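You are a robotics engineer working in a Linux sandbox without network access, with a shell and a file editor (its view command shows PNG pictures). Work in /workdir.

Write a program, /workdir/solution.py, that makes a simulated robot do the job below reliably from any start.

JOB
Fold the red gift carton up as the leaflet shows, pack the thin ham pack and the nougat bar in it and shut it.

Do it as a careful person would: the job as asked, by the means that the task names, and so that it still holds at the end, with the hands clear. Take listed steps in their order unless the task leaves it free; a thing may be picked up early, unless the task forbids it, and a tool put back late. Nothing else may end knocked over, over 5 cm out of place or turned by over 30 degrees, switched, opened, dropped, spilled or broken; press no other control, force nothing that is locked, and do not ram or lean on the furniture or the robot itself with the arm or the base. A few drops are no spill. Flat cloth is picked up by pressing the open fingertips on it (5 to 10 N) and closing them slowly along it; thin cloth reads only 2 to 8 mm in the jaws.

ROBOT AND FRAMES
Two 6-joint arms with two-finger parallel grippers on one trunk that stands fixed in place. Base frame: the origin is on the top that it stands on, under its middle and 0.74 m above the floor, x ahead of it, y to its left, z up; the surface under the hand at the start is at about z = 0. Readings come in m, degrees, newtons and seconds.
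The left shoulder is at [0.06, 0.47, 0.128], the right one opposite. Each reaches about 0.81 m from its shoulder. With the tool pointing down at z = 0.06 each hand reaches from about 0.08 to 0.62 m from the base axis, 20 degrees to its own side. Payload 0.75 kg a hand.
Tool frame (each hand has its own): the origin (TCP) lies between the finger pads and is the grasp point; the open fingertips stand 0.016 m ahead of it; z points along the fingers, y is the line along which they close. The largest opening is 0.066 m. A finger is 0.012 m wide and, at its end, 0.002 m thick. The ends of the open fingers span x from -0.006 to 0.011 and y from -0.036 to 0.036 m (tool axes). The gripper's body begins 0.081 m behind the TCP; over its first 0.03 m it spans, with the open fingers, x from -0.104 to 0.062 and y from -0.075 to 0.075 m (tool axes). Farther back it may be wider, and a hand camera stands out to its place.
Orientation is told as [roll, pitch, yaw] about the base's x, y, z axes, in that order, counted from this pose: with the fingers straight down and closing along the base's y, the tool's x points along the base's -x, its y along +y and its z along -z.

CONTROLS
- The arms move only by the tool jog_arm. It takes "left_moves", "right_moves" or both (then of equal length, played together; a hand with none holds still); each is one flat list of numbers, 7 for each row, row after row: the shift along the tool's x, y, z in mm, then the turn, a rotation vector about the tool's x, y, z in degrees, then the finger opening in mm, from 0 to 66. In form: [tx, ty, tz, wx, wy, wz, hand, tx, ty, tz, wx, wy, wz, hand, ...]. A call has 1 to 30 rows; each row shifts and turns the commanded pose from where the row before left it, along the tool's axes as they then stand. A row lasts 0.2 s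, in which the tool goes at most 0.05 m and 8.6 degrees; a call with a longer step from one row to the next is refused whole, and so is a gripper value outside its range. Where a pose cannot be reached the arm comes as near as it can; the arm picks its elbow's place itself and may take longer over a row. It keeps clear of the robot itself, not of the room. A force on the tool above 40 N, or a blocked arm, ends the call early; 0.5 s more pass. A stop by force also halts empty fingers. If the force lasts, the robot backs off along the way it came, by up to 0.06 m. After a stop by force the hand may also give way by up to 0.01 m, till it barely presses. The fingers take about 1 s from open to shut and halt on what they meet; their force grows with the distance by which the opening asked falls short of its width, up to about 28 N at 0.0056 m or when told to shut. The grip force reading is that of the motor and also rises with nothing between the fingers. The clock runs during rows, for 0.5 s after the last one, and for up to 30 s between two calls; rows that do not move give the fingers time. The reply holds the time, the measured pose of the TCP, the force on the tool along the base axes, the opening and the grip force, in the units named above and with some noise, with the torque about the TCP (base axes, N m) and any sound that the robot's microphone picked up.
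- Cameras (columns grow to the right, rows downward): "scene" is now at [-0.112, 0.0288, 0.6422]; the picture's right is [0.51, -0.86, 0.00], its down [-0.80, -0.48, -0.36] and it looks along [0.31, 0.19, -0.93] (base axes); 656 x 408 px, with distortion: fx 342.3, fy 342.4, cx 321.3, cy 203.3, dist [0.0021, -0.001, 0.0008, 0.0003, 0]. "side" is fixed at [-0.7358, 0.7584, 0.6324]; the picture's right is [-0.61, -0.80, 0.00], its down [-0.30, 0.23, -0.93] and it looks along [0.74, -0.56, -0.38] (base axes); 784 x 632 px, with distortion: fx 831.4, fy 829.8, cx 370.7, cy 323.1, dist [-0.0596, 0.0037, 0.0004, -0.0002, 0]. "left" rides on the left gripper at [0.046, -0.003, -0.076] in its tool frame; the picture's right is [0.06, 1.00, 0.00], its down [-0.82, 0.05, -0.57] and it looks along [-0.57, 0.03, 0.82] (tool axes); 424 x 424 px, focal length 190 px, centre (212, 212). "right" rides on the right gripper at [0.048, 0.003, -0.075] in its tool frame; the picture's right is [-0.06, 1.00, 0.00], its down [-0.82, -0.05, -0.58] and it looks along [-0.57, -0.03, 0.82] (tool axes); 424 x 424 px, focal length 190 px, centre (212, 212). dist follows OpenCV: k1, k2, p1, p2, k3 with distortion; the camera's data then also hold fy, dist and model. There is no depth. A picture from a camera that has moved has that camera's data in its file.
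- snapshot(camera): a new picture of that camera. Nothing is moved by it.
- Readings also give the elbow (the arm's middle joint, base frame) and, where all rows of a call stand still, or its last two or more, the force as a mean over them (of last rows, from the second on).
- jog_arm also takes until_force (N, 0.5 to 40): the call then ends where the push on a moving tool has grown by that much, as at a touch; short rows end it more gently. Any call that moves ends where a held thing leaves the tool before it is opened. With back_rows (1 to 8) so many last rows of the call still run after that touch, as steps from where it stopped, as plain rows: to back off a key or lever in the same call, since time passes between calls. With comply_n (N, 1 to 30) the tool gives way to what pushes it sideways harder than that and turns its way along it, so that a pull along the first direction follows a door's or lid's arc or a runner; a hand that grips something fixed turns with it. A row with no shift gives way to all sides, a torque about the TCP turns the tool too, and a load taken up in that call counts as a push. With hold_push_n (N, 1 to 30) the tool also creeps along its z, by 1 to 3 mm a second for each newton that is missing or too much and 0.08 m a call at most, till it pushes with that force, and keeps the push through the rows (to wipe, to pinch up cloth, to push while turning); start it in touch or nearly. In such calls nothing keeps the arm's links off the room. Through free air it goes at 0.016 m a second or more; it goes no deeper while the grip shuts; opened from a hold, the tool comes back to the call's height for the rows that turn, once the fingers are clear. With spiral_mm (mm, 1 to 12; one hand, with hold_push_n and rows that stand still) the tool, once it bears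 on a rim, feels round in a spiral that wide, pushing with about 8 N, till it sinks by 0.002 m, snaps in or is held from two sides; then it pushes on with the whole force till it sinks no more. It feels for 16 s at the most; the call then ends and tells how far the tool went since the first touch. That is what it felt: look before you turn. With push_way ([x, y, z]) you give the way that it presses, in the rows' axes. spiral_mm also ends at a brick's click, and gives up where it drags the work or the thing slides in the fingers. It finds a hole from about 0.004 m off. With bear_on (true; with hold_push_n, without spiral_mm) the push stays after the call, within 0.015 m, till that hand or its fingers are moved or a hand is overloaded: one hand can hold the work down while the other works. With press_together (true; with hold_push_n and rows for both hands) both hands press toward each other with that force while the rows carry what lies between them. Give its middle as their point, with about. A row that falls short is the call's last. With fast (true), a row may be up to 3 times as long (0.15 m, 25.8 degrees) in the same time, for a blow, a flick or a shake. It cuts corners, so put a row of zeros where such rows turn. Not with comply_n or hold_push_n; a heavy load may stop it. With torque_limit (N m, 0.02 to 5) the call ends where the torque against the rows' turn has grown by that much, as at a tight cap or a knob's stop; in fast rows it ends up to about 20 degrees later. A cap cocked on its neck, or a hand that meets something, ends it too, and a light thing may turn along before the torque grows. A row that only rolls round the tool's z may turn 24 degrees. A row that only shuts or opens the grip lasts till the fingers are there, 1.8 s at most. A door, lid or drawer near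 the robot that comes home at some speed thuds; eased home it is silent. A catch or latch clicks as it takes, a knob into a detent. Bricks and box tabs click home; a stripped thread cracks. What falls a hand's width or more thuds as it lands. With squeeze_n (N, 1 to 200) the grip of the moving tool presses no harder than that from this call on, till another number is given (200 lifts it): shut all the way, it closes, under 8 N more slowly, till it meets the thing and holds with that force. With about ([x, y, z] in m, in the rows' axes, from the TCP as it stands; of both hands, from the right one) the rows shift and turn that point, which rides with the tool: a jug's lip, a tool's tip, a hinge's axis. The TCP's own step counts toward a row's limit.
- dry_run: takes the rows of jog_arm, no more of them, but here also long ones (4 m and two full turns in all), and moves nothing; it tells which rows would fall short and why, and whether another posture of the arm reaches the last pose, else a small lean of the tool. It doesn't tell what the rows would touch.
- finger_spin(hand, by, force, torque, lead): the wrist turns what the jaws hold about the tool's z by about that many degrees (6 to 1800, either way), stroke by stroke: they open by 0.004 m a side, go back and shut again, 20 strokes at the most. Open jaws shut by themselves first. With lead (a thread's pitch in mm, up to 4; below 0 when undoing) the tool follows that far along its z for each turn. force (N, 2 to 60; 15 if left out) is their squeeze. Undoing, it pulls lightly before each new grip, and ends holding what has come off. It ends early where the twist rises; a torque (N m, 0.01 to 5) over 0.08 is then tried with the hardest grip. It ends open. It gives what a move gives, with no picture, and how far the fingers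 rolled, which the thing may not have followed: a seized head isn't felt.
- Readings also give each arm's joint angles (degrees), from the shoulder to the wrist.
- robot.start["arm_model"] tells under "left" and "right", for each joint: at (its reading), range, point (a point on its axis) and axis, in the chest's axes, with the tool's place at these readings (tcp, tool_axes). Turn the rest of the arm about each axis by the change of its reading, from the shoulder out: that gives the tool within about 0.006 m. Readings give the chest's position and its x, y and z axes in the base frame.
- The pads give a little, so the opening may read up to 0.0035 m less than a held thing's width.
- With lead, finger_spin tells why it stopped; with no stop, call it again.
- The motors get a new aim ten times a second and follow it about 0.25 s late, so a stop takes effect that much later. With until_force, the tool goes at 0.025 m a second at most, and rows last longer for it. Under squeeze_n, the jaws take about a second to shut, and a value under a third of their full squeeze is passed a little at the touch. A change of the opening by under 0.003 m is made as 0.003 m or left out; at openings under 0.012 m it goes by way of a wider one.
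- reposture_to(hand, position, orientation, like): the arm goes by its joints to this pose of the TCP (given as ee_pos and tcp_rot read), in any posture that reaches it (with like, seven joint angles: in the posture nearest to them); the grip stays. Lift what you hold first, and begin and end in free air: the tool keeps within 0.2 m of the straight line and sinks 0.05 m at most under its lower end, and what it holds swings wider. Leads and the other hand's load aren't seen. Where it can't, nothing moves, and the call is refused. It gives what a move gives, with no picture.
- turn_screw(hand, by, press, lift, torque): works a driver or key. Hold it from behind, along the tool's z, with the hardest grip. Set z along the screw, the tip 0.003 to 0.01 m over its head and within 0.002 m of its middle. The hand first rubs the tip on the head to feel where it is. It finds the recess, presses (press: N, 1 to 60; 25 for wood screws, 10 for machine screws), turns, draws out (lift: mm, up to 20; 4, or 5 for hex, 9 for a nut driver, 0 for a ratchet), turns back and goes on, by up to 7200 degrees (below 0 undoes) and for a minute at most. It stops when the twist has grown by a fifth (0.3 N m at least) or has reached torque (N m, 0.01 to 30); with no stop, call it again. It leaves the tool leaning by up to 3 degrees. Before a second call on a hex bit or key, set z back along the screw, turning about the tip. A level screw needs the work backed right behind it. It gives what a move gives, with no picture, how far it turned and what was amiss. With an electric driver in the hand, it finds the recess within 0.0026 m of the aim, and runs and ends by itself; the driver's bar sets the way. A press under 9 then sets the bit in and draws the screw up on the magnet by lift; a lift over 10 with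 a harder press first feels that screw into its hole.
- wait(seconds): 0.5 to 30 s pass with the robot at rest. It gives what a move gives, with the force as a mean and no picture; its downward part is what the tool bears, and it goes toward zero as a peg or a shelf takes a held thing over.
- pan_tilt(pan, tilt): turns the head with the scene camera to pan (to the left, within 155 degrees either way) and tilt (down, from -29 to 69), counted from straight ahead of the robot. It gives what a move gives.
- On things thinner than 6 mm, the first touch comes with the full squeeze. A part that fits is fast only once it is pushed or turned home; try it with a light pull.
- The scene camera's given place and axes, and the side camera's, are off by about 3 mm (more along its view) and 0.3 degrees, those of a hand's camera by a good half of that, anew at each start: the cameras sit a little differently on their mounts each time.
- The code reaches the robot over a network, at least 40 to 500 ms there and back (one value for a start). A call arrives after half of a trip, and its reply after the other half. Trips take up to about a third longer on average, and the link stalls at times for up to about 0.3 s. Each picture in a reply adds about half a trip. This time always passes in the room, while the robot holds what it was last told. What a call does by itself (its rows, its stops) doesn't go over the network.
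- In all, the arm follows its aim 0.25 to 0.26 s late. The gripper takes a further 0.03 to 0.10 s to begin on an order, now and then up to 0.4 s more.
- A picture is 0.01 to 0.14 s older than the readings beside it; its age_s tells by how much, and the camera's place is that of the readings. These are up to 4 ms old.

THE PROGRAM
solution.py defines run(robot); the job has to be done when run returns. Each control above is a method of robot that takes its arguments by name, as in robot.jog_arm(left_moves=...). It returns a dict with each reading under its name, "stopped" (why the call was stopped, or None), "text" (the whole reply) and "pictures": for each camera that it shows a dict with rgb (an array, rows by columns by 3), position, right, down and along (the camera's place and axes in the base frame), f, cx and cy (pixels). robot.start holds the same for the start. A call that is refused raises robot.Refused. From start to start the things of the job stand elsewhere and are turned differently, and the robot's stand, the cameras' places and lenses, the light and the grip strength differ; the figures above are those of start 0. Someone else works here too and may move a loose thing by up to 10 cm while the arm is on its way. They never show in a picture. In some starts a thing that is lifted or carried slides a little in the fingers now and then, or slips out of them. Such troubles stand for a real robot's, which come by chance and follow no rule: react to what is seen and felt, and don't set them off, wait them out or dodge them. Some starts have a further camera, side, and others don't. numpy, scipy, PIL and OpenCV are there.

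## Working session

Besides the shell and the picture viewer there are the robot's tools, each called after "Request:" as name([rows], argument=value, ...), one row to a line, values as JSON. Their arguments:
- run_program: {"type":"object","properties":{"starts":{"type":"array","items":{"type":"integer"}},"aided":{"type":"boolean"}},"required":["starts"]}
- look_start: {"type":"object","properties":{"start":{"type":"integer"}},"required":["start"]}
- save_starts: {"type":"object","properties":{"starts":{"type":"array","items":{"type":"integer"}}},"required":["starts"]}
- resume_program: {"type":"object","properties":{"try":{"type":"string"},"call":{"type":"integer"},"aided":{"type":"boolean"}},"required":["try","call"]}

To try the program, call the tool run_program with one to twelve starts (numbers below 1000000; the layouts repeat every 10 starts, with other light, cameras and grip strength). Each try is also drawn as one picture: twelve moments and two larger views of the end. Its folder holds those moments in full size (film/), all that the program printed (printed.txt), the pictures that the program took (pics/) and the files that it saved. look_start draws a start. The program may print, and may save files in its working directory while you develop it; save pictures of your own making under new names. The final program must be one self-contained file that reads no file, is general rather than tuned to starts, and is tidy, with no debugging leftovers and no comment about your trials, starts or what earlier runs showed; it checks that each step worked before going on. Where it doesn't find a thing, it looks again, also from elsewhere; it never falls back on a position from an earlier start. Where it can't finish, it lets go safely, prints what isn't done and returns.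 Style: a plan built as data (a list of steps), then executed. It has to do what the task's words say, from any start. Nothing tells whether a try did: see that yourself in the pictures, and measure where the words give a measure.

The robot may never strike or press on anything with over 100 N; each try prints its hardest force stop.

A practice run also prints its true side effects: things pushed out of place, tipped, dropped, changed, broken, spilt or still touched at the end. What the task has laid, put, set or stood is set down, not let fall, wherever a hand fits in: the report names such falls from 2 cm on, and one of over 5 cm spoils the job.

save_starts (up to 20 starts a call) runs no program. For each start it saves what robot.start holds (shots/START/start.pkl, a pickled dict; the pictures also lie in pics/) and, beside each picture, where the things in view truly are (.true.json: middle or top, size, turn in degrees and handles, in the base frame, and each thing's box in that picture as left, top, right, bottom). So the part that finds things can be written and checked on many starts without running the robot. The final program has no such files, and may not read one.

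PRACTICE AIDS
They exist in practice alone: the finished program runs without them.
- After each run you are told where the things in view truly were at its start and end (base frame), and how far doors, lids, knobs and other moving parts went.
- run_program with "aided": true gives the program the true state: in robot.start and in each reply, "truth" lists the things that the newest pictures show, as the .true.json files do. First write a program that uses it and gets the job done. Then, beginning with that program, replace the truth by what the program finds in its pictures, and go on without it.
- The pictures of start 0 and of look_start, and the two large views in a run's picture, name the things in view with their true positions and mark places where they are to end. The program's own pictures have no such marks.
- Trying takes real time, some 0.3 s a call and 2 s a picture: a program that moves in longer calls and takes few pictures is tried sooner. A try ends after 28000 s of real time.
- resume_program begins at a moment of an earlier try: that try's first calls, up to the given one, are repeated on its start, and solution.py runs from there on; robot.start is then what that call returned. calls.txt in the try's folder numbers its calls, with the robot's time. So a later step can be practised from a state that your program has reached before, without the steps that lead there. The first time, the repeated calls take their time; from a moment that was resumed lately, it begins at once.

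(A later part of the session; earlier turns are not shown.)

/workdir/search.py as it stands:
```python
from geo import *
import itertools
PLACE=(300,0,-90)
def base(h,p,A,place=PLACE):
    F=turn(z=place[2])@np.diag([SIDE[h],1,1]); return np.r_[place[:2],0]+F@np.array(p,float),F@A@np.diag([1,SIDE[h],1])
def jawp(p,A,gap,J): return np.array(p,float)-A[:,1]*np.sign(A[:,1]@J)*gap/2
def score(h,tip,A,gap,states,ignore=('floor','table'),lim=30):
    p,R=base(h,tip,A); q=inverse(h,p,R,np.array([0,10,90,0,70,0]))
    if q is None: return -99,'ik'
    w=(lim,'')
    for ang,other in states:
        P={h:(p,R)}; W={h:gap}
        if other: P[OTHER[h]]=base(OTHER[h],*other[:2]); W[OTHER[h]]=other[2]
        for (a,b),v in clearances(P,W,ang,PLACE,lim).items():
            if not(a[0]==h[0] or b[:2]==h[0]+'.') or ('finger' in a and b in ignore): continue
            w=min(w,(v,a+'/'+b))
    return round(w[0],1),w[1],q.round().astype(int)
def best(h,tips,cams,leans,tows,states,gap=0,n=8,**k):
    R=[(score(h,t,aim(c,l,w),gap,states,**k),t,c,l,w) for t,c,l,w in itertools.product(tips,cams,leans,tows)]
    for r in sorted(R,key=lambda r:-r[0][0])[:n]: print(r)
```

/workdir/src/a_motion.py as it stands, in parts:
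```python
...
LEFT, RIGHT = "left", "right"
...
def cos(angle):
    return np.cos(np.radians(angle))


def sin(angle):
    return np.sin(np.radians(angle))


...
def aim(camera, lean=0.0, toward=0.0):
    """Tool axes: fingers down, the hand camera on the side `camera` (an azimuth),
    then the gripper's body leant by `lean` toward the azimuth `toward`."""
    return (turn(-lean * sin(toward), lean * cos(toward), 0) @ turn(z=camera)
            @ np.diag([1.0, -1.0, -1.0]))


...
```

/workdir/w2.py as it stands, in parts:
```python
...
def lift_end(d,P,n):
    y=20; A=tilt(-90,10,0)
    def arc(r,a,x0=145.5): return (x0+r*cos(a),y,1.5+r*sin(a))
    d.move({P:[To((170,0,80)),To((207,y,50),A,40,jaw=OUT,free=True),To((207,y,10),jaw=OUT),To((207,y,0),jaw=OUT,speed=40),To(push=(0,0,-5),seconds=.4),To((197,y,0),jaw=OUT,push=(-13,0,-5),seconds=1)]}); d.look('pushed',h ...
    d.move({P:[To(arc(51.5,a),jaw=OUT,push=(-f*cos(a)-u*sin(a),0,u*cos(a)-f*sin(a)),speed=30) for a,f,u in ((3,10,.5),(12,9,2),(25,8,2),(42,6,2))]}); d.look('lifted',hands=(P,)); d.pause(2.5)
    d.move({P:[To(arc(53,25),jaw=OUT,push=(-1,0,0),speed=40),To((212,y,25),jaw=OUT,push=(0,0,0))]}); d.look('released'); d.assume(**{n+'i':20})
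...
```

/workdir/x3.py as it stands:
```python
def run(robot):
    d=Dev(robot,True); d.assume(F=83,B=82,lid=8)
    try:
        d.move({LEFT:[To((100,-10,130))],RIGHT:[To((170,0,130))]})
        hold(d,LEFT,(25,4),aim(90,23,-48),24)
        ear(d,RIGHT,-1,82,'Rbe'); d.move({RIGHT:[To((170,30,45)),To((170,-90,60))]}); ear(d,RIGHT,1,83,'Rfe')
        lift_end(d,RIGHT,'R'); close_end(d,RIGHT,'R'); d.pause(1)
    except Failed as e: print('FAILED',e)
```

View /workdir/v/g.png

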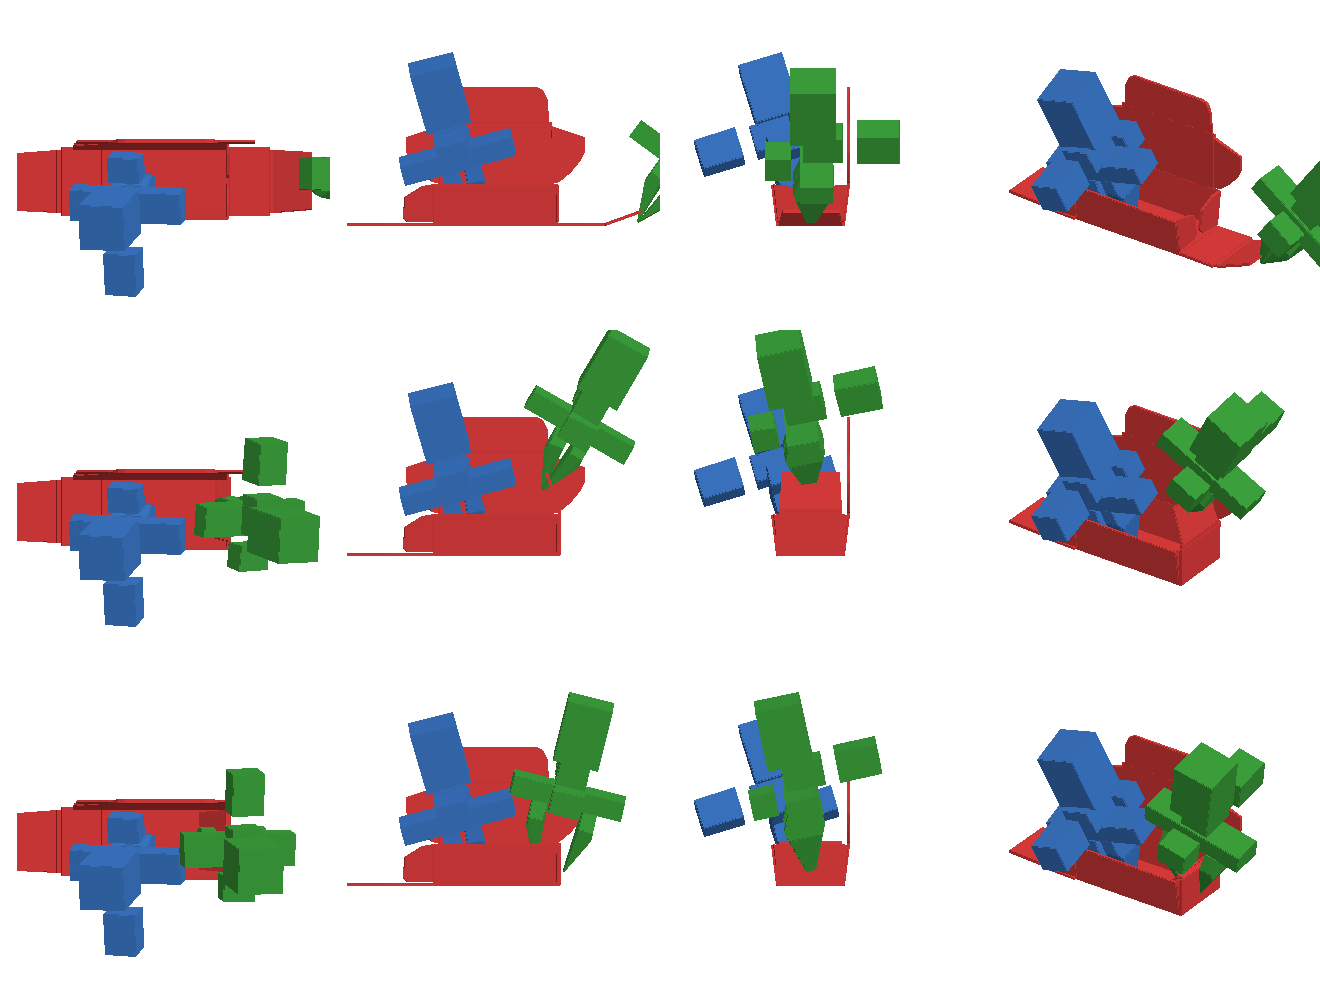

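```bash
cd /workdir && cat > s2.py <<'E'
from search import *
def tilt(camera,out,front): return aim(camera,np.hypot(out,front),np.degrees(np.arctan2(-front,out)))
def inner(r,a): return (79-r*sin(a),0,54.6+r*cos(a))
def P(p,A,g): return (jawp(p,A,g,(-1,0,0)),A,g)
B=dict(F=85,B=85,lid=3,Lfe=90,Lbe=90,Lo=90,Lt=90,Li=90,Rfe=90,Rbe=90,Ro=90)
S=[({**B,'Rt':45,'Ri':45},P(inner(36,85),tilt(-90,20,12),50)),({**B,'Rt':70,'Ri':70},P(inner(36,120),tilt(-90,14,12),45)),({**B,'Rt':90,'Ri':90},P((78,0,22),tilt(-90,7,12),8))]
best(LEFT,[(x,y,3) for x in (25,35,45) for y in (0,10)],range(-120,121,30),(12,18,24,30),(-75,-50,-25,0),S,n=12)
E
time python s2.py
```

```text
((np.float64(-1.5), 'l.fingerA/Lt', array([-56,  26,  99, -22,  37, -70])), (25, 0, 3), -120, 24, 0)
((np.float64(-1.5), 'l.dummy/Lw', array([-60,  22, 108,  -7,  20, -85])), (25, 0, 3), -120, 30, -25)
((np.float64(-1.5), 'l.fingerA/Li', array([-54,  25, 104, -35,  31, -57])), (25, 0, 3), -120, 30, 0)
((np.float64(-1.5), 'l.fingerA/Li', array([-54,  25, 104, -34,  31, -28])), (25, 0, 3), -90, 30, 0)
((np.float64(-1.5), 'l.fingerA/Li', array([-54,  25, 103, -34,  31,   2])), (25, 0, 3), -60, 30, 0)
((np.float64(-1.5), 'l.fingerA/Li', array([-55,  25, 103, -34,  31,  31])), (25, 0, 3), -30, 30, 0)
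((np.float64(-1.5), 'l.fingerB/Li', array([-61,  22, 108,  -6,  20,  64])), (25, 0, 3), 30, 30, -25)
((np.float64(-1.5), 'l.cam/Lw', array([-55,  24, 104, -34,  31, 121])), (25, 0, 3), 60, 30, 0)
((np.float64(-1.5), 'l.cam/lid', array([-55,  24, 104, -34,  31, 152])), (25, 0, 3), 90, 30, 0)
((np.float64(-1.5), 'l.fingerA/F', array([-66,  25, 101,  19,  34, 130])), (25, 0, 3), 120, 24, -50)
((np.float64(-1.5), 'l.fingerB/Li', array([-68,  23, 106,  31,  27, 118])), (25, 0, 3), 120, 30, -50)
((np.float64(-1.5), 'l.fingerB/Li', array([-61,  22, 109,  -6,  20, 154])), (25, 0, 3), 120, 30, -25)
real	1m37.768s
user	1m36.470s
sys	0m1.460s
```

```bash
cd /workdir && sed -i 's/(25,4),aim(90,23,-48)/(66,0),aim(0,47,0)/' x3.py; sed -i 's/To((207,y,50),A,40,jaw=OUT,free=True)/To((225,y,70),A,40,jaw=OUT,free=True)/; s/y=20; A=tilt(-90,10,0)/y=18; A=tilt(-90,10,0)/' w2.py; ./mk.sh src/a_motion.py aid.py w1.py w2.py x3.py; python geo.py 0 ; cat /tmp/mock/log.txt | grep FAIL
```

```text
hold:3 n=44 l.rail/Lw:0@37
ear:47 n=35 l.rail/Lw:0@1
ear:48 n=16 l.rail/Lw:0@1 r.rail/Rw:6@16
ear:50 n=6 l.rail/Lw:0@1 r.rail/Rw:6@1
run:73 n=8 l.rail/Lw:0@1
ear:47 n=5 l.rail/Lw:0@1
ear:48 n=16 l.rail/Lw:0@1
ear:50 n=6 l.rail/Lw:0@1
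lift_end:54 n=43 l.rail/Lw:0@1 r.rail/Rw:2@43
lift_end:55 n=8 l.rail/Lw:0@1 r.rail/Rw:2@3
lift_end:56 n=3 l.rail/Lw:0@1
close_end:61 n=8 l.rail/Lw:0@1
close_end:62 n=8 l.rail/Lw:0@1
close_end:63 n=10 l.rail/Lw:0@1
close_end:64 n=8 l.rail/Lw:0@1
close_end:65 n=5 l.rail/Lw:0@1
close_end:66 n=8 l.rail/Lw:0@1 r.dummy/tuck:6@8
close_end:67 n=10 l.rail/Lw:0@1 r.dummy/tuck:6@1
mock ok 29 calls 92 s
```

```bash
cd /workdir && ls && cat src/a_motion.py
```

```text
aid.py
cal1.py
cal2.py
dev.py
dev2.py
dev3.py
geo.py
kin.py
last.sh
log.txt
mk.sh
mock.py
mont.py
old
pics
plot.py
runs
s1.py
s2.py
search.py
shots
show.py
solution.py
src
start0
v
vis0.py
w1.py
w2.py
x1.py
x2.py
x3.py
"""Fold the gift carton, pack the ham and the nougat in it, and shut it.

Lengths are in mm, angles in degrees and forces in N unless a name says otherwise.
The carton's frame has its origin under the middle of the floor panel, x along the
long walls, y toward the lid and z up.
"""
from dataclasses import dataclass

import cv2
import numpy as np
from scipy.ndimage import map_coordinates
from scipy.optimize import least_squares
from scipy.spatial.transform import Rotation

LEFT, RIGHT = "left", "right"
OTHER = {LEFT: RIGHT, RIGHT: LEFT}
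SIDE = {LEFT: -1, RIGHT: 1}


class Failed(Exception):
    """A step could not be carried out."""


# ---------------------------------------------------------------- geometry

def turn(x=0.0, y=0.0, z=0.0):
    """Matrix of a rotation vector in degrees."""
    return cv2.Rodrigues(np.radians([float(x), float(y), float(z)]))[0]


def turn_vector(matrix):
    return np.degrees(Rotation.from_matrix(matrix).as_rotvec())


def cos(angle):
    return np.cos(np.radians(angle))


def sin(angle):
    return np.sin(np.radians(angle))


def wrap(angle):
    return (angle + 180.0) % 360.0 - 180.0


def aim(camera, lean=0.0, toward=0.0):
    """Tool axes: fingers down, the hand camera on the side `camera` (an azimuth),
    then the gripper's body leant by `lean` toward the azimuth `toward`."""
    return (turn(-lean * sin(toward), lean * cos(toward), 0) @ turn(z=camera)
            @ np.diag([1.0, -1.0, -1.0]))


# ---------------------------------------------------------------- the arms

SHOULDER = {LEFT: np.array([60.0, 470.0, 128.0]), RIGHT: np.array([60.0, -470.0, 128.0])}
UPPER_ARM, FOREARM, HAND_LENGTH = np.array([60.0, 0.0, 300.0]), 300.0, 199.7
FLANGE = np.array([[0.0, 0.0, 1.0], [0.0, 1.0, 0.0], [-1.0, 0.0, 0.0]])
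POINTING_DOWN = np.diag([-1.0, 1.0, -1.0])
FINGERTIP = np.array([3.0, 0.0, 16.0])
JOINT_SIGN = {LEFT: np.array([-1, 1, 1, -1, 1, -1]), RIGHT: np.ones(6)}
JOINT_LOW = np.array([-172.0, -101.0, 5.0, -172.0, -102.0, -172.0])
JOINT_HIGH = np.array([172.0, 67.0, 175.0, 172.0, 123.0, 172.0])
STIFFNESS = np.radians([108.0, 250.0, 255.0, 53.0, 104.0, 25.0])   # N m per degree
FRICTION_LAG = np.array([0.31, 0.08, 0.48, 0.19, 0.12, 0.32])
LAG_PER_LOAD = np.array([0.0, 0.147, 0.0, 0.0, 0.0, 0.0])


def chain(hand, q):
    """Fingertip, tool axes, joint axes and joint places for the joint angles q."""
    waist = turn(z=q[0])
    upper = waist @ turn(y=q[1])
    fore = upper @ turn(y=q[2] - 90)
    rolled = fore @ turn(x=q[3])
    bent = rolled @ turn(y=q[4])
    axes = bent @ turn(x=q[5]) @ FLANGE
    shoulder = SHOULDER[hand]
    elbow = shoulder + upper @ UPPER_ARM
    wrist = elbow + fore[:, 0] * FOREARM
    tip = wrist + axes[:, 2] * HAND_LENGTH + axes @ FINGERTIP
    joint_axes = np.array([waist[:, 2], waist[:, 1], waist[:, 1], fore[:, 0], rolled[:, 1], bent[:, 0]])
    return tip, axes, joint_axes, np.array([shoulder, shoulder, elbow, wrist, wrist, wrist])


def forward(hand, q):
    return chain(hand, q)[:2]


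def inverse(hand, tip, axes, near):
    """The joint angles within range that are nearest to `near`, or None."""
    wrist = tip - axes @ FINGERTIP - axes[:, 2] * HAND_LENGTH - SHOULDER[hand]
    upper = np.linalg.norm(UPPER_ARM)
    crook = np.degrees(np.arctan2(UPPER_ARM[0], UPPER_ARM[2]))
    stretch = (wrist @ wrist - upper ** 2 - FOREARM ** 2) / (2 * upper * FOREARM)
    if abs(stretch) > 0.985:
        return None
    bend = np.degrees(np.arccos(stretch))
    q0 = np.degrees(np.arctan2(wrist[1], wrist[0]))
    q1 = np.degrees(np.arctan2(np.hypot(*wrist[:2]), wrist[2])
                    - np.arctan2(FOREARM * sin(bend), upper + FOREARM * stretch)) - crook
    q2 = bend + crook
    m = (turn(z=q0) @ turn(y=q1 + q2 - 90)).T @ axes @ FLANGE.T
    found = []
    for s in (1, -1):
        q = np.r_[q0, q1, q2, np.degrees([np.arctan2(s * m[1, 0], -s * m[2, 0]),
                                          s * np.arccos(np.clip(m[0, 0], -1, 1)),
                                          np.arctan2(s * m[0, 1], s * m[0, 2])])]
        if np.all(q > JOINT_LOW) and np.all(q < JOINT_HIGH):
            found.append(q)
    return min(found, key=lambda q: np.abs(q - near).sum(), default=None)


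def joint_loads(hand, q, push):
    """Joint torques (N m): from the arm's own weight, and from pushing with the fingertip."""
    tip, axes, joint_axes, places = chain(hand, q)
    shoulder, elbow, wrist = places[0], places[2], places[3]
    centres = np.array([(shoulder + elbow) / 2, (elbow + wrist) / 2, wrist + 0.15 * (elbow - wrist),
                        wrist + 40 * axes[:, 2], tip - axes @ [28, 0, 121]])
    weights = np.array([3.98, 2.84, 1.99, 1.42, 3.41])
    carried = np.arange(1, 6)[None, :] >= np.arange(6)[:, None]
    levers = np.cross(joint_axes[:, None], centres[None] - places[:, None]) / 1000
    return -(levers[..., 2] * carried) @ weights, np.cross(joint_axes, tip - places) @ push / 1000


@dataclass
class To:
    """A waypoint; what is left out stays as it was.

    With `jaw` (a direction) the point is that of the fingertip on that side, not the
    middle between the two. `push` is the force to bear on whatever is there. `free`
    goes there by the joints instead of along a straight line.
    """
    point: object = None
    axes: object = None
    gap: float = None
    push: object = None
    jaw: object = None
    speed: float = 130.0
    seconds: float = 0.0
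    free: bool = False


class Arm:
    """One arm: its calibration, its aim, and the rows that take it to a new aim."""

    def __init__(self, hand, reading):
        self.hand = hand
        self.offset = np.zeros(6)       # true joint angles less the read ones
        self.gap = 1000 * reading[hand + "_gripper_width"]
        self.adopt(reading)

    def read_pose(self, reading):
        axes = Rotation.from_euler("xyz", reading[self.hand + "_tcp_rot"], degrees=True).as_matrix()
        axes = axes @ POINTING_DOWN
        return 1000 * np.array(reading[self.hand + "_ee_pos"]) + axes @ FINGERTIP, axes

    def read_joints(self, reading):
        coarse = np.delete(reading[self.hand + "_joint angles"], 2) * JOINT_SIGN[self.hand]
        fine = inverse(self.hand, *self.read_pose(reading), coarse)
        return coarse if fine is None or np.abs(fine - coarse).max() > 2 else fine

    def adopt(self, reading):
        """Take the measured pose as the aim, as the robot does after a stop."""
        self.q = self.read_joints(reading) + self.offset
        self.sent = self.read_pose(reading)
        self.lag, self.push = np.zeros(6), np.zeros(3)

    def command(self, q, push):
        """The pose to ask for so that the soft arm comes to q and pushes as wanted."""
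        weight, pushing = joint_loads(self.hand, q, push)
        lag = (FRICTION_LAG + LAG_PER_LOAD * np.abs(weight)) * self.lag
        return forward(self.hand, q - self.offset + lag + (pushing - weight) / STIFFNESS)

    def rows_to(self, tip, axes, gap, push, way):
        tip0, axes0 = forward(self.hand, self.q)
        q0, gap0, push0 = self.q, self.gap, self.push
        twist = turn_vector(axes0.T @ axes)
        if way.free:
            goal = inverse(self.hand, tip, axes, q0)
            if goal is None:
                raise Failed(f"the {self.hand} hand cannot reach {tip.round()}")
            change = np.abs(goal - q0)
            count = max(change[:3].sum() / 4, change[1:].sum() / 9, np.linalg.norm(twist) / 6)
        else:
            count = np.linalg.norm(twist) / min(7, way.speed / 8)
        count = max(count, np.linalg.norm(tip - tip0) / (0.2 * way.speed),
                    np.linalg.norm(push - push0) / 7, way.seconds / 0.2, 1)
        count = int(np.ceil(count - 1e-6))
        rows = []
        for share in np.arange(1, count + 1) / count:
            if way.free:
                q = q0 + share * (goal - q0)
            else:
                q = inverse(self.hand, tip0 + share * (tip - tip0), axes0 @ turn(*(share * twist)), self.q)
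                if q is None or np.abs(q - self.q).max() > 40:
                    raise Failed(f"the {self.hand} hand cannot reach {tip.round()}")
            self.lag = np.clip(self.lag + (q - self.q) / 0.08, -1, 1)
            self.q, self.gap, self.push = q, gap0 + share * (gap - gap0), push0 + share * (push - push0)
            rows += self.rows_for(*self.command(q, self.push))
        return rows

    def rows_for(self, tip, axes):
        """The row, or rows if it is far, from the last pose sent to this one."""
        tip0, axes0 = self.sent
        twist = turn_vector(axes0.T @ axes)
        shift = (tip - axes @ FINGERTIP) - (tip0 - axes0 @ FINGERTIP)
        count = int(max(np.linalg.norm(shift) / 49, np.linalg.norm(twist) / 8.5)) + 1
        self.sent = tip, axes
        return [[*((axes0 @ turn(*(twist * i / count))).T @ shift / count), *(twist / count), self.gap]
                for i in range(count)]


class Rig:
    """Both arms, moved in a frame on the table.

    In the carton's frame the left hand's waypoints are mirrored, so that +x is each
    hand's own side and one set of figures serves both ends of the carton.
    """

    def __init__(self, robot):
        self.robot = robot
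        self.reading = robot.start
        self.arms = {hand: Arm(hand, robot.start) for hand in (LEFT, RIGHT)}
        self.use_frame()

    def use_frame(self, place=(0.0, 0.0, 0.0), mirrored=False):
        self.origin = np.array([place[0], place[1], 0.0])
        self.frame = {hand: turn(z=place[2]) @ np.diag([SIDE[hand] if mirrored else 1, 1, 1])
                      for hand in self.arms}

    def to_base(self, hand, axes):
        frame = self.frame[hand]
        return frame @ axes @ np.diag([1, np.linalg.det(frame), 1])

    def tip(self, hand):
        """Where the middle between the fingertips is, by the latest reading."""
        arm = self.arms[hand]
        tip = forward(hand, arm.read_joints(self.reading) + arm.offset)[0]
        return self.frame[hand].T @ (tip - self.origin)

    def width(self, hand):
        return 1000 * self.reading[hand + "_gripper_width"]

    def rows(self, hand, ways):
        arm, frame, rows = self.arms[hand], self.frame[hand], []
        for way in ways:
            tip, axes = forward(hand, arm.q)
            axes = axes if way.axes is None else self.to_base(hand, way.axes)
            gap = arm.gap if way.gap is None else way.gap
            push = arm.push if way.push is None else frame @ np.array(way.push, float)
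            if way.point is not None:
                tip = self.origin + frame @ np.array(way.point, float)
                if way.jaw is not None:
                    tip = tip - axes[:, 1] * np.sign(axes[:, 1] @ frame @ way.jaw) * gap / 2
            rows += arm.rows_to(tip, axes, gap, push, way)
        return rows

    def move(self, ways, **options):
        """Play the hands' waypoints together; `ways` maps a hand to its list."""
        before = {hand: dict(vars(arm)) for hand, arm in self.arms.items()}
        try:
            rows = {hand: self.rows(hand, hand_ways) for hand, hand_ways in ways.items()}
        except Failed:
            for hand, arm in self.arms.items():
                vars(arm).update(before[hand])
            raise
        count = max(map(len, rows.values()))
        for hand, hand_rows in rows.items():
            hand_rows += [[0, 0, 0, 0, 0, 0, self.arms[hand].gap]] * (count - len(hand_rows))
        for first in range(0, count, 30):
            moves = {hand + "_moves": [round(float(v), 4) for row in hand_rows[first:first + 30] for v in row]
                     for hand, hand_rows in rows.items()}
            self.reading = self.robot.jog_arm(**moves, **options)
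            if self.reading["stopped"]:
                for hand in rows:
                    self.arms[hand].adopt(self.reading)
                raise Failed(f"a move was stopped: {self.reading['stopped']}")

    def pause(self, seconds):
        self.reading = self.robot.wait(seconds=seconds)

    def anchor(self, hand):
        """Give a hand in free air an absolute aim, from which its rows then count."""
        arm = self.arms[hand]
        arm.adopt(self.reading)
        tip, axes = arm.command(arm.q, arm.push)
        self.reading = self.robot.reposture_to(
            hand=hand, position=list((tip - axes @ FINGERTIP) / 1000),
            orientation=list(Rotation.from_matrix(axes @ POINTING_DOWN).as_euler("xyz", degrees=True)),
            like=list(self.reading[hand + "_joint angles"]))
        arm.sent = tip, axes
```

```bash
cd /workdir && cat aid.py w1.py w2.py x3.py mk.sh last.sh
```

```text
# ================= DEV AIDS
import builtins, pickle, sys
_LOG=open('log.txt','w')
def print(*a,**k): builtins.print(*a,file=_LOG,flush=True)
np.set_printoptions(precision=1,suppress=True,linewidth=200)
SHORT={'front wall':'F','back wall':'B','lid':'lid','tuck flap':'tuck'}
for s_ in ('left','right'):
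    for n_,k_ in (('front ear','fe'),('back ear','be'),('outer wall','o'),('wall top','t'),('inner wall','i'),('lid wing','w')): SHORT[s_+' '+n_]=s_[0].upper()+k_
OFF0={LEFT:np.array([1.4,.1,-.05,-2,2.2,3.4]),RIGHT:np.array([-.15,.27,-.22,.77,-.3,.8])}
class Dev(Rig):
    def __init__(s,robot,resume=False):
        super().__init__(robot); s.T={}; s.ang={}; s.place=None; s.calls=0
        for h,a in s.arms.items(): a.offset=OFF0[h]; a.adopt(s.reading)
        if not resume: s.reading=robot.pan_tilt(pan=0,tilt=58)
        elif 'left_ee_pos' not in s.reading: s.pause(.5)
        for h in s.arms: s.anchor(h)
        s.look('start'); s.sync()
    def move(s,ways,**k):
        super().move(ways,**k); s.sound()
    def pause(s,t):
        super().pause(t); s.sound()
    def sound(s):
        x=[l for l in s.reading['text'].split('\n') if l and not l.startswith(('left_','right_','chest','head','time_s')) and 'joints allow' not in l and 'stops so' not in l]
        if x: print('      !!',s.reading['time_s'],*x)
    def truth(s,cams=('scene',)):
        seen={}; s.pics={}
        for c in cams:
            r=s.robot.snapshot(camera=c); s.pics[c]=r['pictures'][c]; tr=r.get('truth') or []
            for t in tr: seen[t['name'].replace('red gift carton ','')]=t
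        s.T.update(seen); return seen
    def look(s,tag='',cams=('scene','side'),hands=()):
        seen=s.truth(cams); o=''
        for n,k in SHORT.items():
            if n in seen:
                a=seen[n]['now']
                if abs(a-s.ang.get(k,0))>.7: o+=f' {k}={a:.0f}'; s.ang[k]=a
        c=s.T['red gift carton']; pl=np.array([c['centre'][0]*1000,c['centre'][1]*1000,c['yaw']])
        if s.place is not None:
            d=np.r_[turn(z=-s.place[2])[:2,:2]@(pl-s.place)[:2],wrap(pl[2]-s.place[2])]
            if np.abs(d).max()>.9: o+=f' moved{d}'
        if c['tilt']>1: o+=f" tilt={c['tilt']}"
        for h in hands:
            a=s.arms[h]; tg=s.frame[h].T@(forward(h,a.q)[0]-s.origin)
            o+=f" |{h[0]} e{s.tip(h)-tg} F{s.frame[h].T@np.array(s.reading[h+'_wrist_force'])} w{s.width(h):.1f}"
        print(f"{tag} [{s.reading['time_s']}]{o}")
    def sync(s):
        c=s.T['red gift carton']; s.place=np.array([c['centre'][0]*1000,c['centre'][1]*1000,c['yaw']]); s.use_frame(s.place,True)
    def assume(s,**a):
        if type(s.robot).__name__=='Mock': s.robot.angles.update(a)
FRONT=(0,-1,0); BACK=(0,1,0)
def hold(d,h,xy,axes,force=26,high=100,z=3):
    d.move({h:[To((*xy,high),axes,0,free=True),To((*xy,z+10)),To((*xy,z),speed=40),To(push=(0,0,-force))]})
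def let_go(d,h,*then):
    p=d.tip(h); d.move({h:[To(push=(0,0,0)),To(p+(0,0,25),speed=80),*then]})
def front_arc(x,r,a,y0=-43.5): return (x,y0-r*cos(a),1.5+r*sin(a))
def back_arc(x,r,a): return (x,43.5+r*cos(a),1.5+r*sin(a))
def crease_back(d,P,H):
    d.move({P:[To((60,-110,130),aim(0,10,-90),40,free=True)]})
    hold(d,H,(-5,70),aim(0,42,10),24)
    x=30
    d.move({P:[To((x,-106,40),jaw=FRONT),To((x,-106,10),jaw=FRONT),To((x,-106,0),jaw=FRONT,speed=40),To(push=(0,0,-5),seconds=.4),To((x,-96.5,0),jaw=FRONT,push=(0,17,-5),seconds=1)]})
    d.look('pushed',hands=(P,H)); d.assume(B=0)
    for a,f,u in ((2,14,.5),(8,13,1.5),(16,13,2),(24,12,2),(31,12,2)):
        d.move({P:[To(front_arc(x,140,a,43.5),jaw=FRONT,push=(0,f*cos(a)+u*sin(a),u*cos(a)-f*sin(a)),speed=40)]}); d.look(f'lifted {a}',hands=(P,))
    d.pause(3); d.look('held',hands=(P,))
    if d.ang.get('B',50)<15: raise Failed('x')
    d.move({P:[To(front_arc(x,140,18,43.5),jaw=FRONT,push=(0,3,0),speed=60),To((x,-112,40),jaw=FRONT,push=(0,0,0))]}); d.look('released')
def front_wall(d,P,H):
    x=45; d.assume(B=15)
    d.move({P:[To((x,-112,30),aim(0,32,-90),56,jaw=FRONT),To((x,-112,9),jaw=FRONT),To((x,-84,8),jaw=FRONT,speed=50)]}); d.look('under',hands=(P,))
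    let_go(d,H,To((20,50,70)))
    d.assume(F=25)
    hold(d,H,(15,10),aim(0,35,65),24,60); d.look('floor down',hands=(P,H))
    d.assume(F=144)
    d.move({P:[To(front_arc(x,42,a-3),gap=g,jaw=FRONT,push=(0,f*sin(a),f*cos(a)),speed=35) for a,g,f in ((30,50,5),(45,40,5),(60,32,5),*((a,28,5) for a in (75,90,105,120,132,146)))]}); d.look('over',hands=(P,H))
    d.pause(9); d.look('held',hands=(P,H)); d.assume(F=86)
    d.move({P:[*(To(front_arc(x,42,a),jaw=FRONT,push=(0,0,0),speed=70) for a in (120,100,75)),To((x,-60,90),jaw=FRONT)]}); d.look('released')
def back_wall(d,P,H):
    def at(a,x=55,**k): return To(back_arc(x,152,a-1),aim(min(a-90,(a-90)*.25),60,0),34,jaw=(0,sin(a),-cos(a)),**k)
    d.move({P:[To((110,-20,120)),To((150,150,120),aim(-75,60,0),30,free=True)]})
    let_go(d,H,To((30,10,100)))
    hold(d,H,(25,8),aim(90,23,-45),24)
    d.move({P:[To(back_arc(100,152,10),aim(-75,60,0),40,jaw=(0,0,-1)),To(back_arc(55,152,10),jaw=(0,0,-1),speed=60)]}); d.look('cage',hands=(P,H)); d.assume(B=85)
    d.move({P:[at(a,speed=80) for a in range(25,86,10)]}); d.look('up',hands=(P,H)); d.pause(3); d.assume(B=45)
    d.move({P:[at(a,speed=100) for a in (70,55,42)]}); d.look('back')
    let_go(d,H,To((60,-10,100)))
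    hold(d,H,(136,10),aim(0,35,0),24); d.assume(B=144)
    d.move({P:[at(a,speed=80) for a in (*range(55,146,10),151)]}); d.look('over',hands=(P,H)); d.pause(9); d.look('held',hands=(P,H)); d.assume(B=86)
    d.move({P:[*(at(a,speed=100) for a in (135,120,105,92,82)),at(82,130)]}); d.look('released')
    let_go(d,H,To((160,-10,100)))
OUT=(1,0,0); IN=(-1,0,0)
def tilt(camera,out,front): return aim(camera,np.hypot(out,front),np.degrees(np.arctan2(-front,out)))
def ear(d,P,way,wall,name):
    y=-way*(43.5+26*cos(wall)); J=(0,way,0); A=aim(0,60,0)
    def at(x,depth,**k): return To((x,y+way*depth,26),jaw=J,**k)
    d.move({P:[To((150,y-way*46,60),A,48,free=True),at(106,-22)]}); d.assume(**{name:170})
    d.move({P:[at(106,0,speed=60),*(at(84+25*cos(a),25*sin(a),speed=60) for a in (30,60,90,120)),at(62,15,speed=60),To((61,y+way*1.5,26),gap=0,seconds=1)]}); d.look('pinch '+name,hands=(P,))
    d.pause(3.5); d.assume(**{name:90})
    d.move({P:[at(64,22,gap=44,seconds=.8),at(115,22)]}); d.look('free')
def lift_end(d,P,n):
    y=18; A=tilt(-90,10,0)
    def arc(r,a,x0=145.5): return (x0+r*cos(a),y,1.5+r*sin(a))
    d.move({P:[To((170,0,80)),To((225,y,70),A,40,jaw=OUT,free=True),To((207,y,10),jaw=OUT),To((207,y,0),jaw=OUT,speed=40),To(push=(0,0,-5),seconds=.4),To((197,y,0),jaw=OUT,push=(-13,0,-5),seconds=1)]}); d.look('pushed',hands=(P,))
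    d.move({P:[To(arc(51.5,a),jaw=OUT,push=(-f*cos(a)-u*sin(a),0,u*cos(a)-f*sin(a)),speed=30) for a,f,u in ((3,10,.5),(12,9,2),(25,8,2),(42,6,2))]}); d.look('lifted',hands=(P,)); d.pause(2.5)
    d.move({P:[To(arc(53,25),jaw=OUT,push=(-1,0,0),speed=40),To((212,y,25),jaw=OUT,push=(0,0,0))]}); d.look('released'); d.assume(**{n+'i':20})
def close_end(d,P,n):
    y=0
    def outer(r,a): return (85.6+r*cos(a),y,1.5+r*sin(a))
    def inner(r,a): return (79-r*sin(a),y,54.6+r*cos(a))
    d.move({P:[To((215,y,25),tilt(-90,36,0),0),To((212,y,5)),To((190,y,5),speed=40)]}); d.look('under',hands=(P,)); d.assume(**{n+'o':45})
    d.move({P:[To(outer(100,12),speed=50,push=(-2,0,0)),To(outer(96,28),speed=60),To(outer(94,45),tilt(-90,36,10),speed=60)]}); d.look('45',hands=(P,)); d.assume(**{n+'o':90})
    d.move({P:[To(outer(94,62),tilt(-90,32,12),speed=60),To(outer(94,80),tilt(-90,30,12),speed=60),To(inner(38,25),jaw=IN,speed=60)]}); d.look('90',hands=(P,)); d.assume(**{n+'i':45,n+'t':45})
    d.move({P:[To(inner(36,55),gap=15,jaw=IN,speed=40),To(inner(36,85),tilt(-90,20,12),50,jaw=IN,speed=30,push=(0,0,-2))]}); d.look('flat',hands=(P,)); d.assume(**{n+'i':70,n+'t':70})
    d.move({P:[To(inner(36,110),tilt(-90,14,12),50,jaw=IN,speed=30),To(inner(36,135),gap=38,jaw=IN,speed=30,push=(0,0,0))]}); d.look('down',hands=(P,)); d.assume(**{n+'i':90,n+'t':90})
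    d.move({P:[To((82.3,y,22),tilt(-90,7,12),0,seconds=1.6)]}); d.look('pinched',hands=(P,)); d.pause(2); d.look('pinched',hands=(P,))
    d.move({P:[To(gap=24,seconds=.8),To((92,y-12,80),speed=60)]}); d.look('free')
def run(robot):
    d=Dev(robot,True); d.assume(F=83,B=82,lid=8)
    try:
        d.move({LEFT:[To((100,-10,130))],RIGHT:[To((170,0,130))]})
        hold(d,LEFT,(66,0),aim(0,47,0),24)
        ear(d,RIGHT,-1,82,'Rbe'); d.move({RIGHT:[To((170,30,45)),To((170,-90,60))]}); ear(d,RIGHT,1,83,'Rfe')
        lift_end(d,RIGHT,'R'); close_end(d,RIGHT,'R'); d.pause(1)
    except Failed as e: print('FAILED',e)
#!/bin/bash
cat "$@" > solution.py
#!/bin/bash
ls -d runs/*/ | sort | tail -${1:-1} | head -1
```

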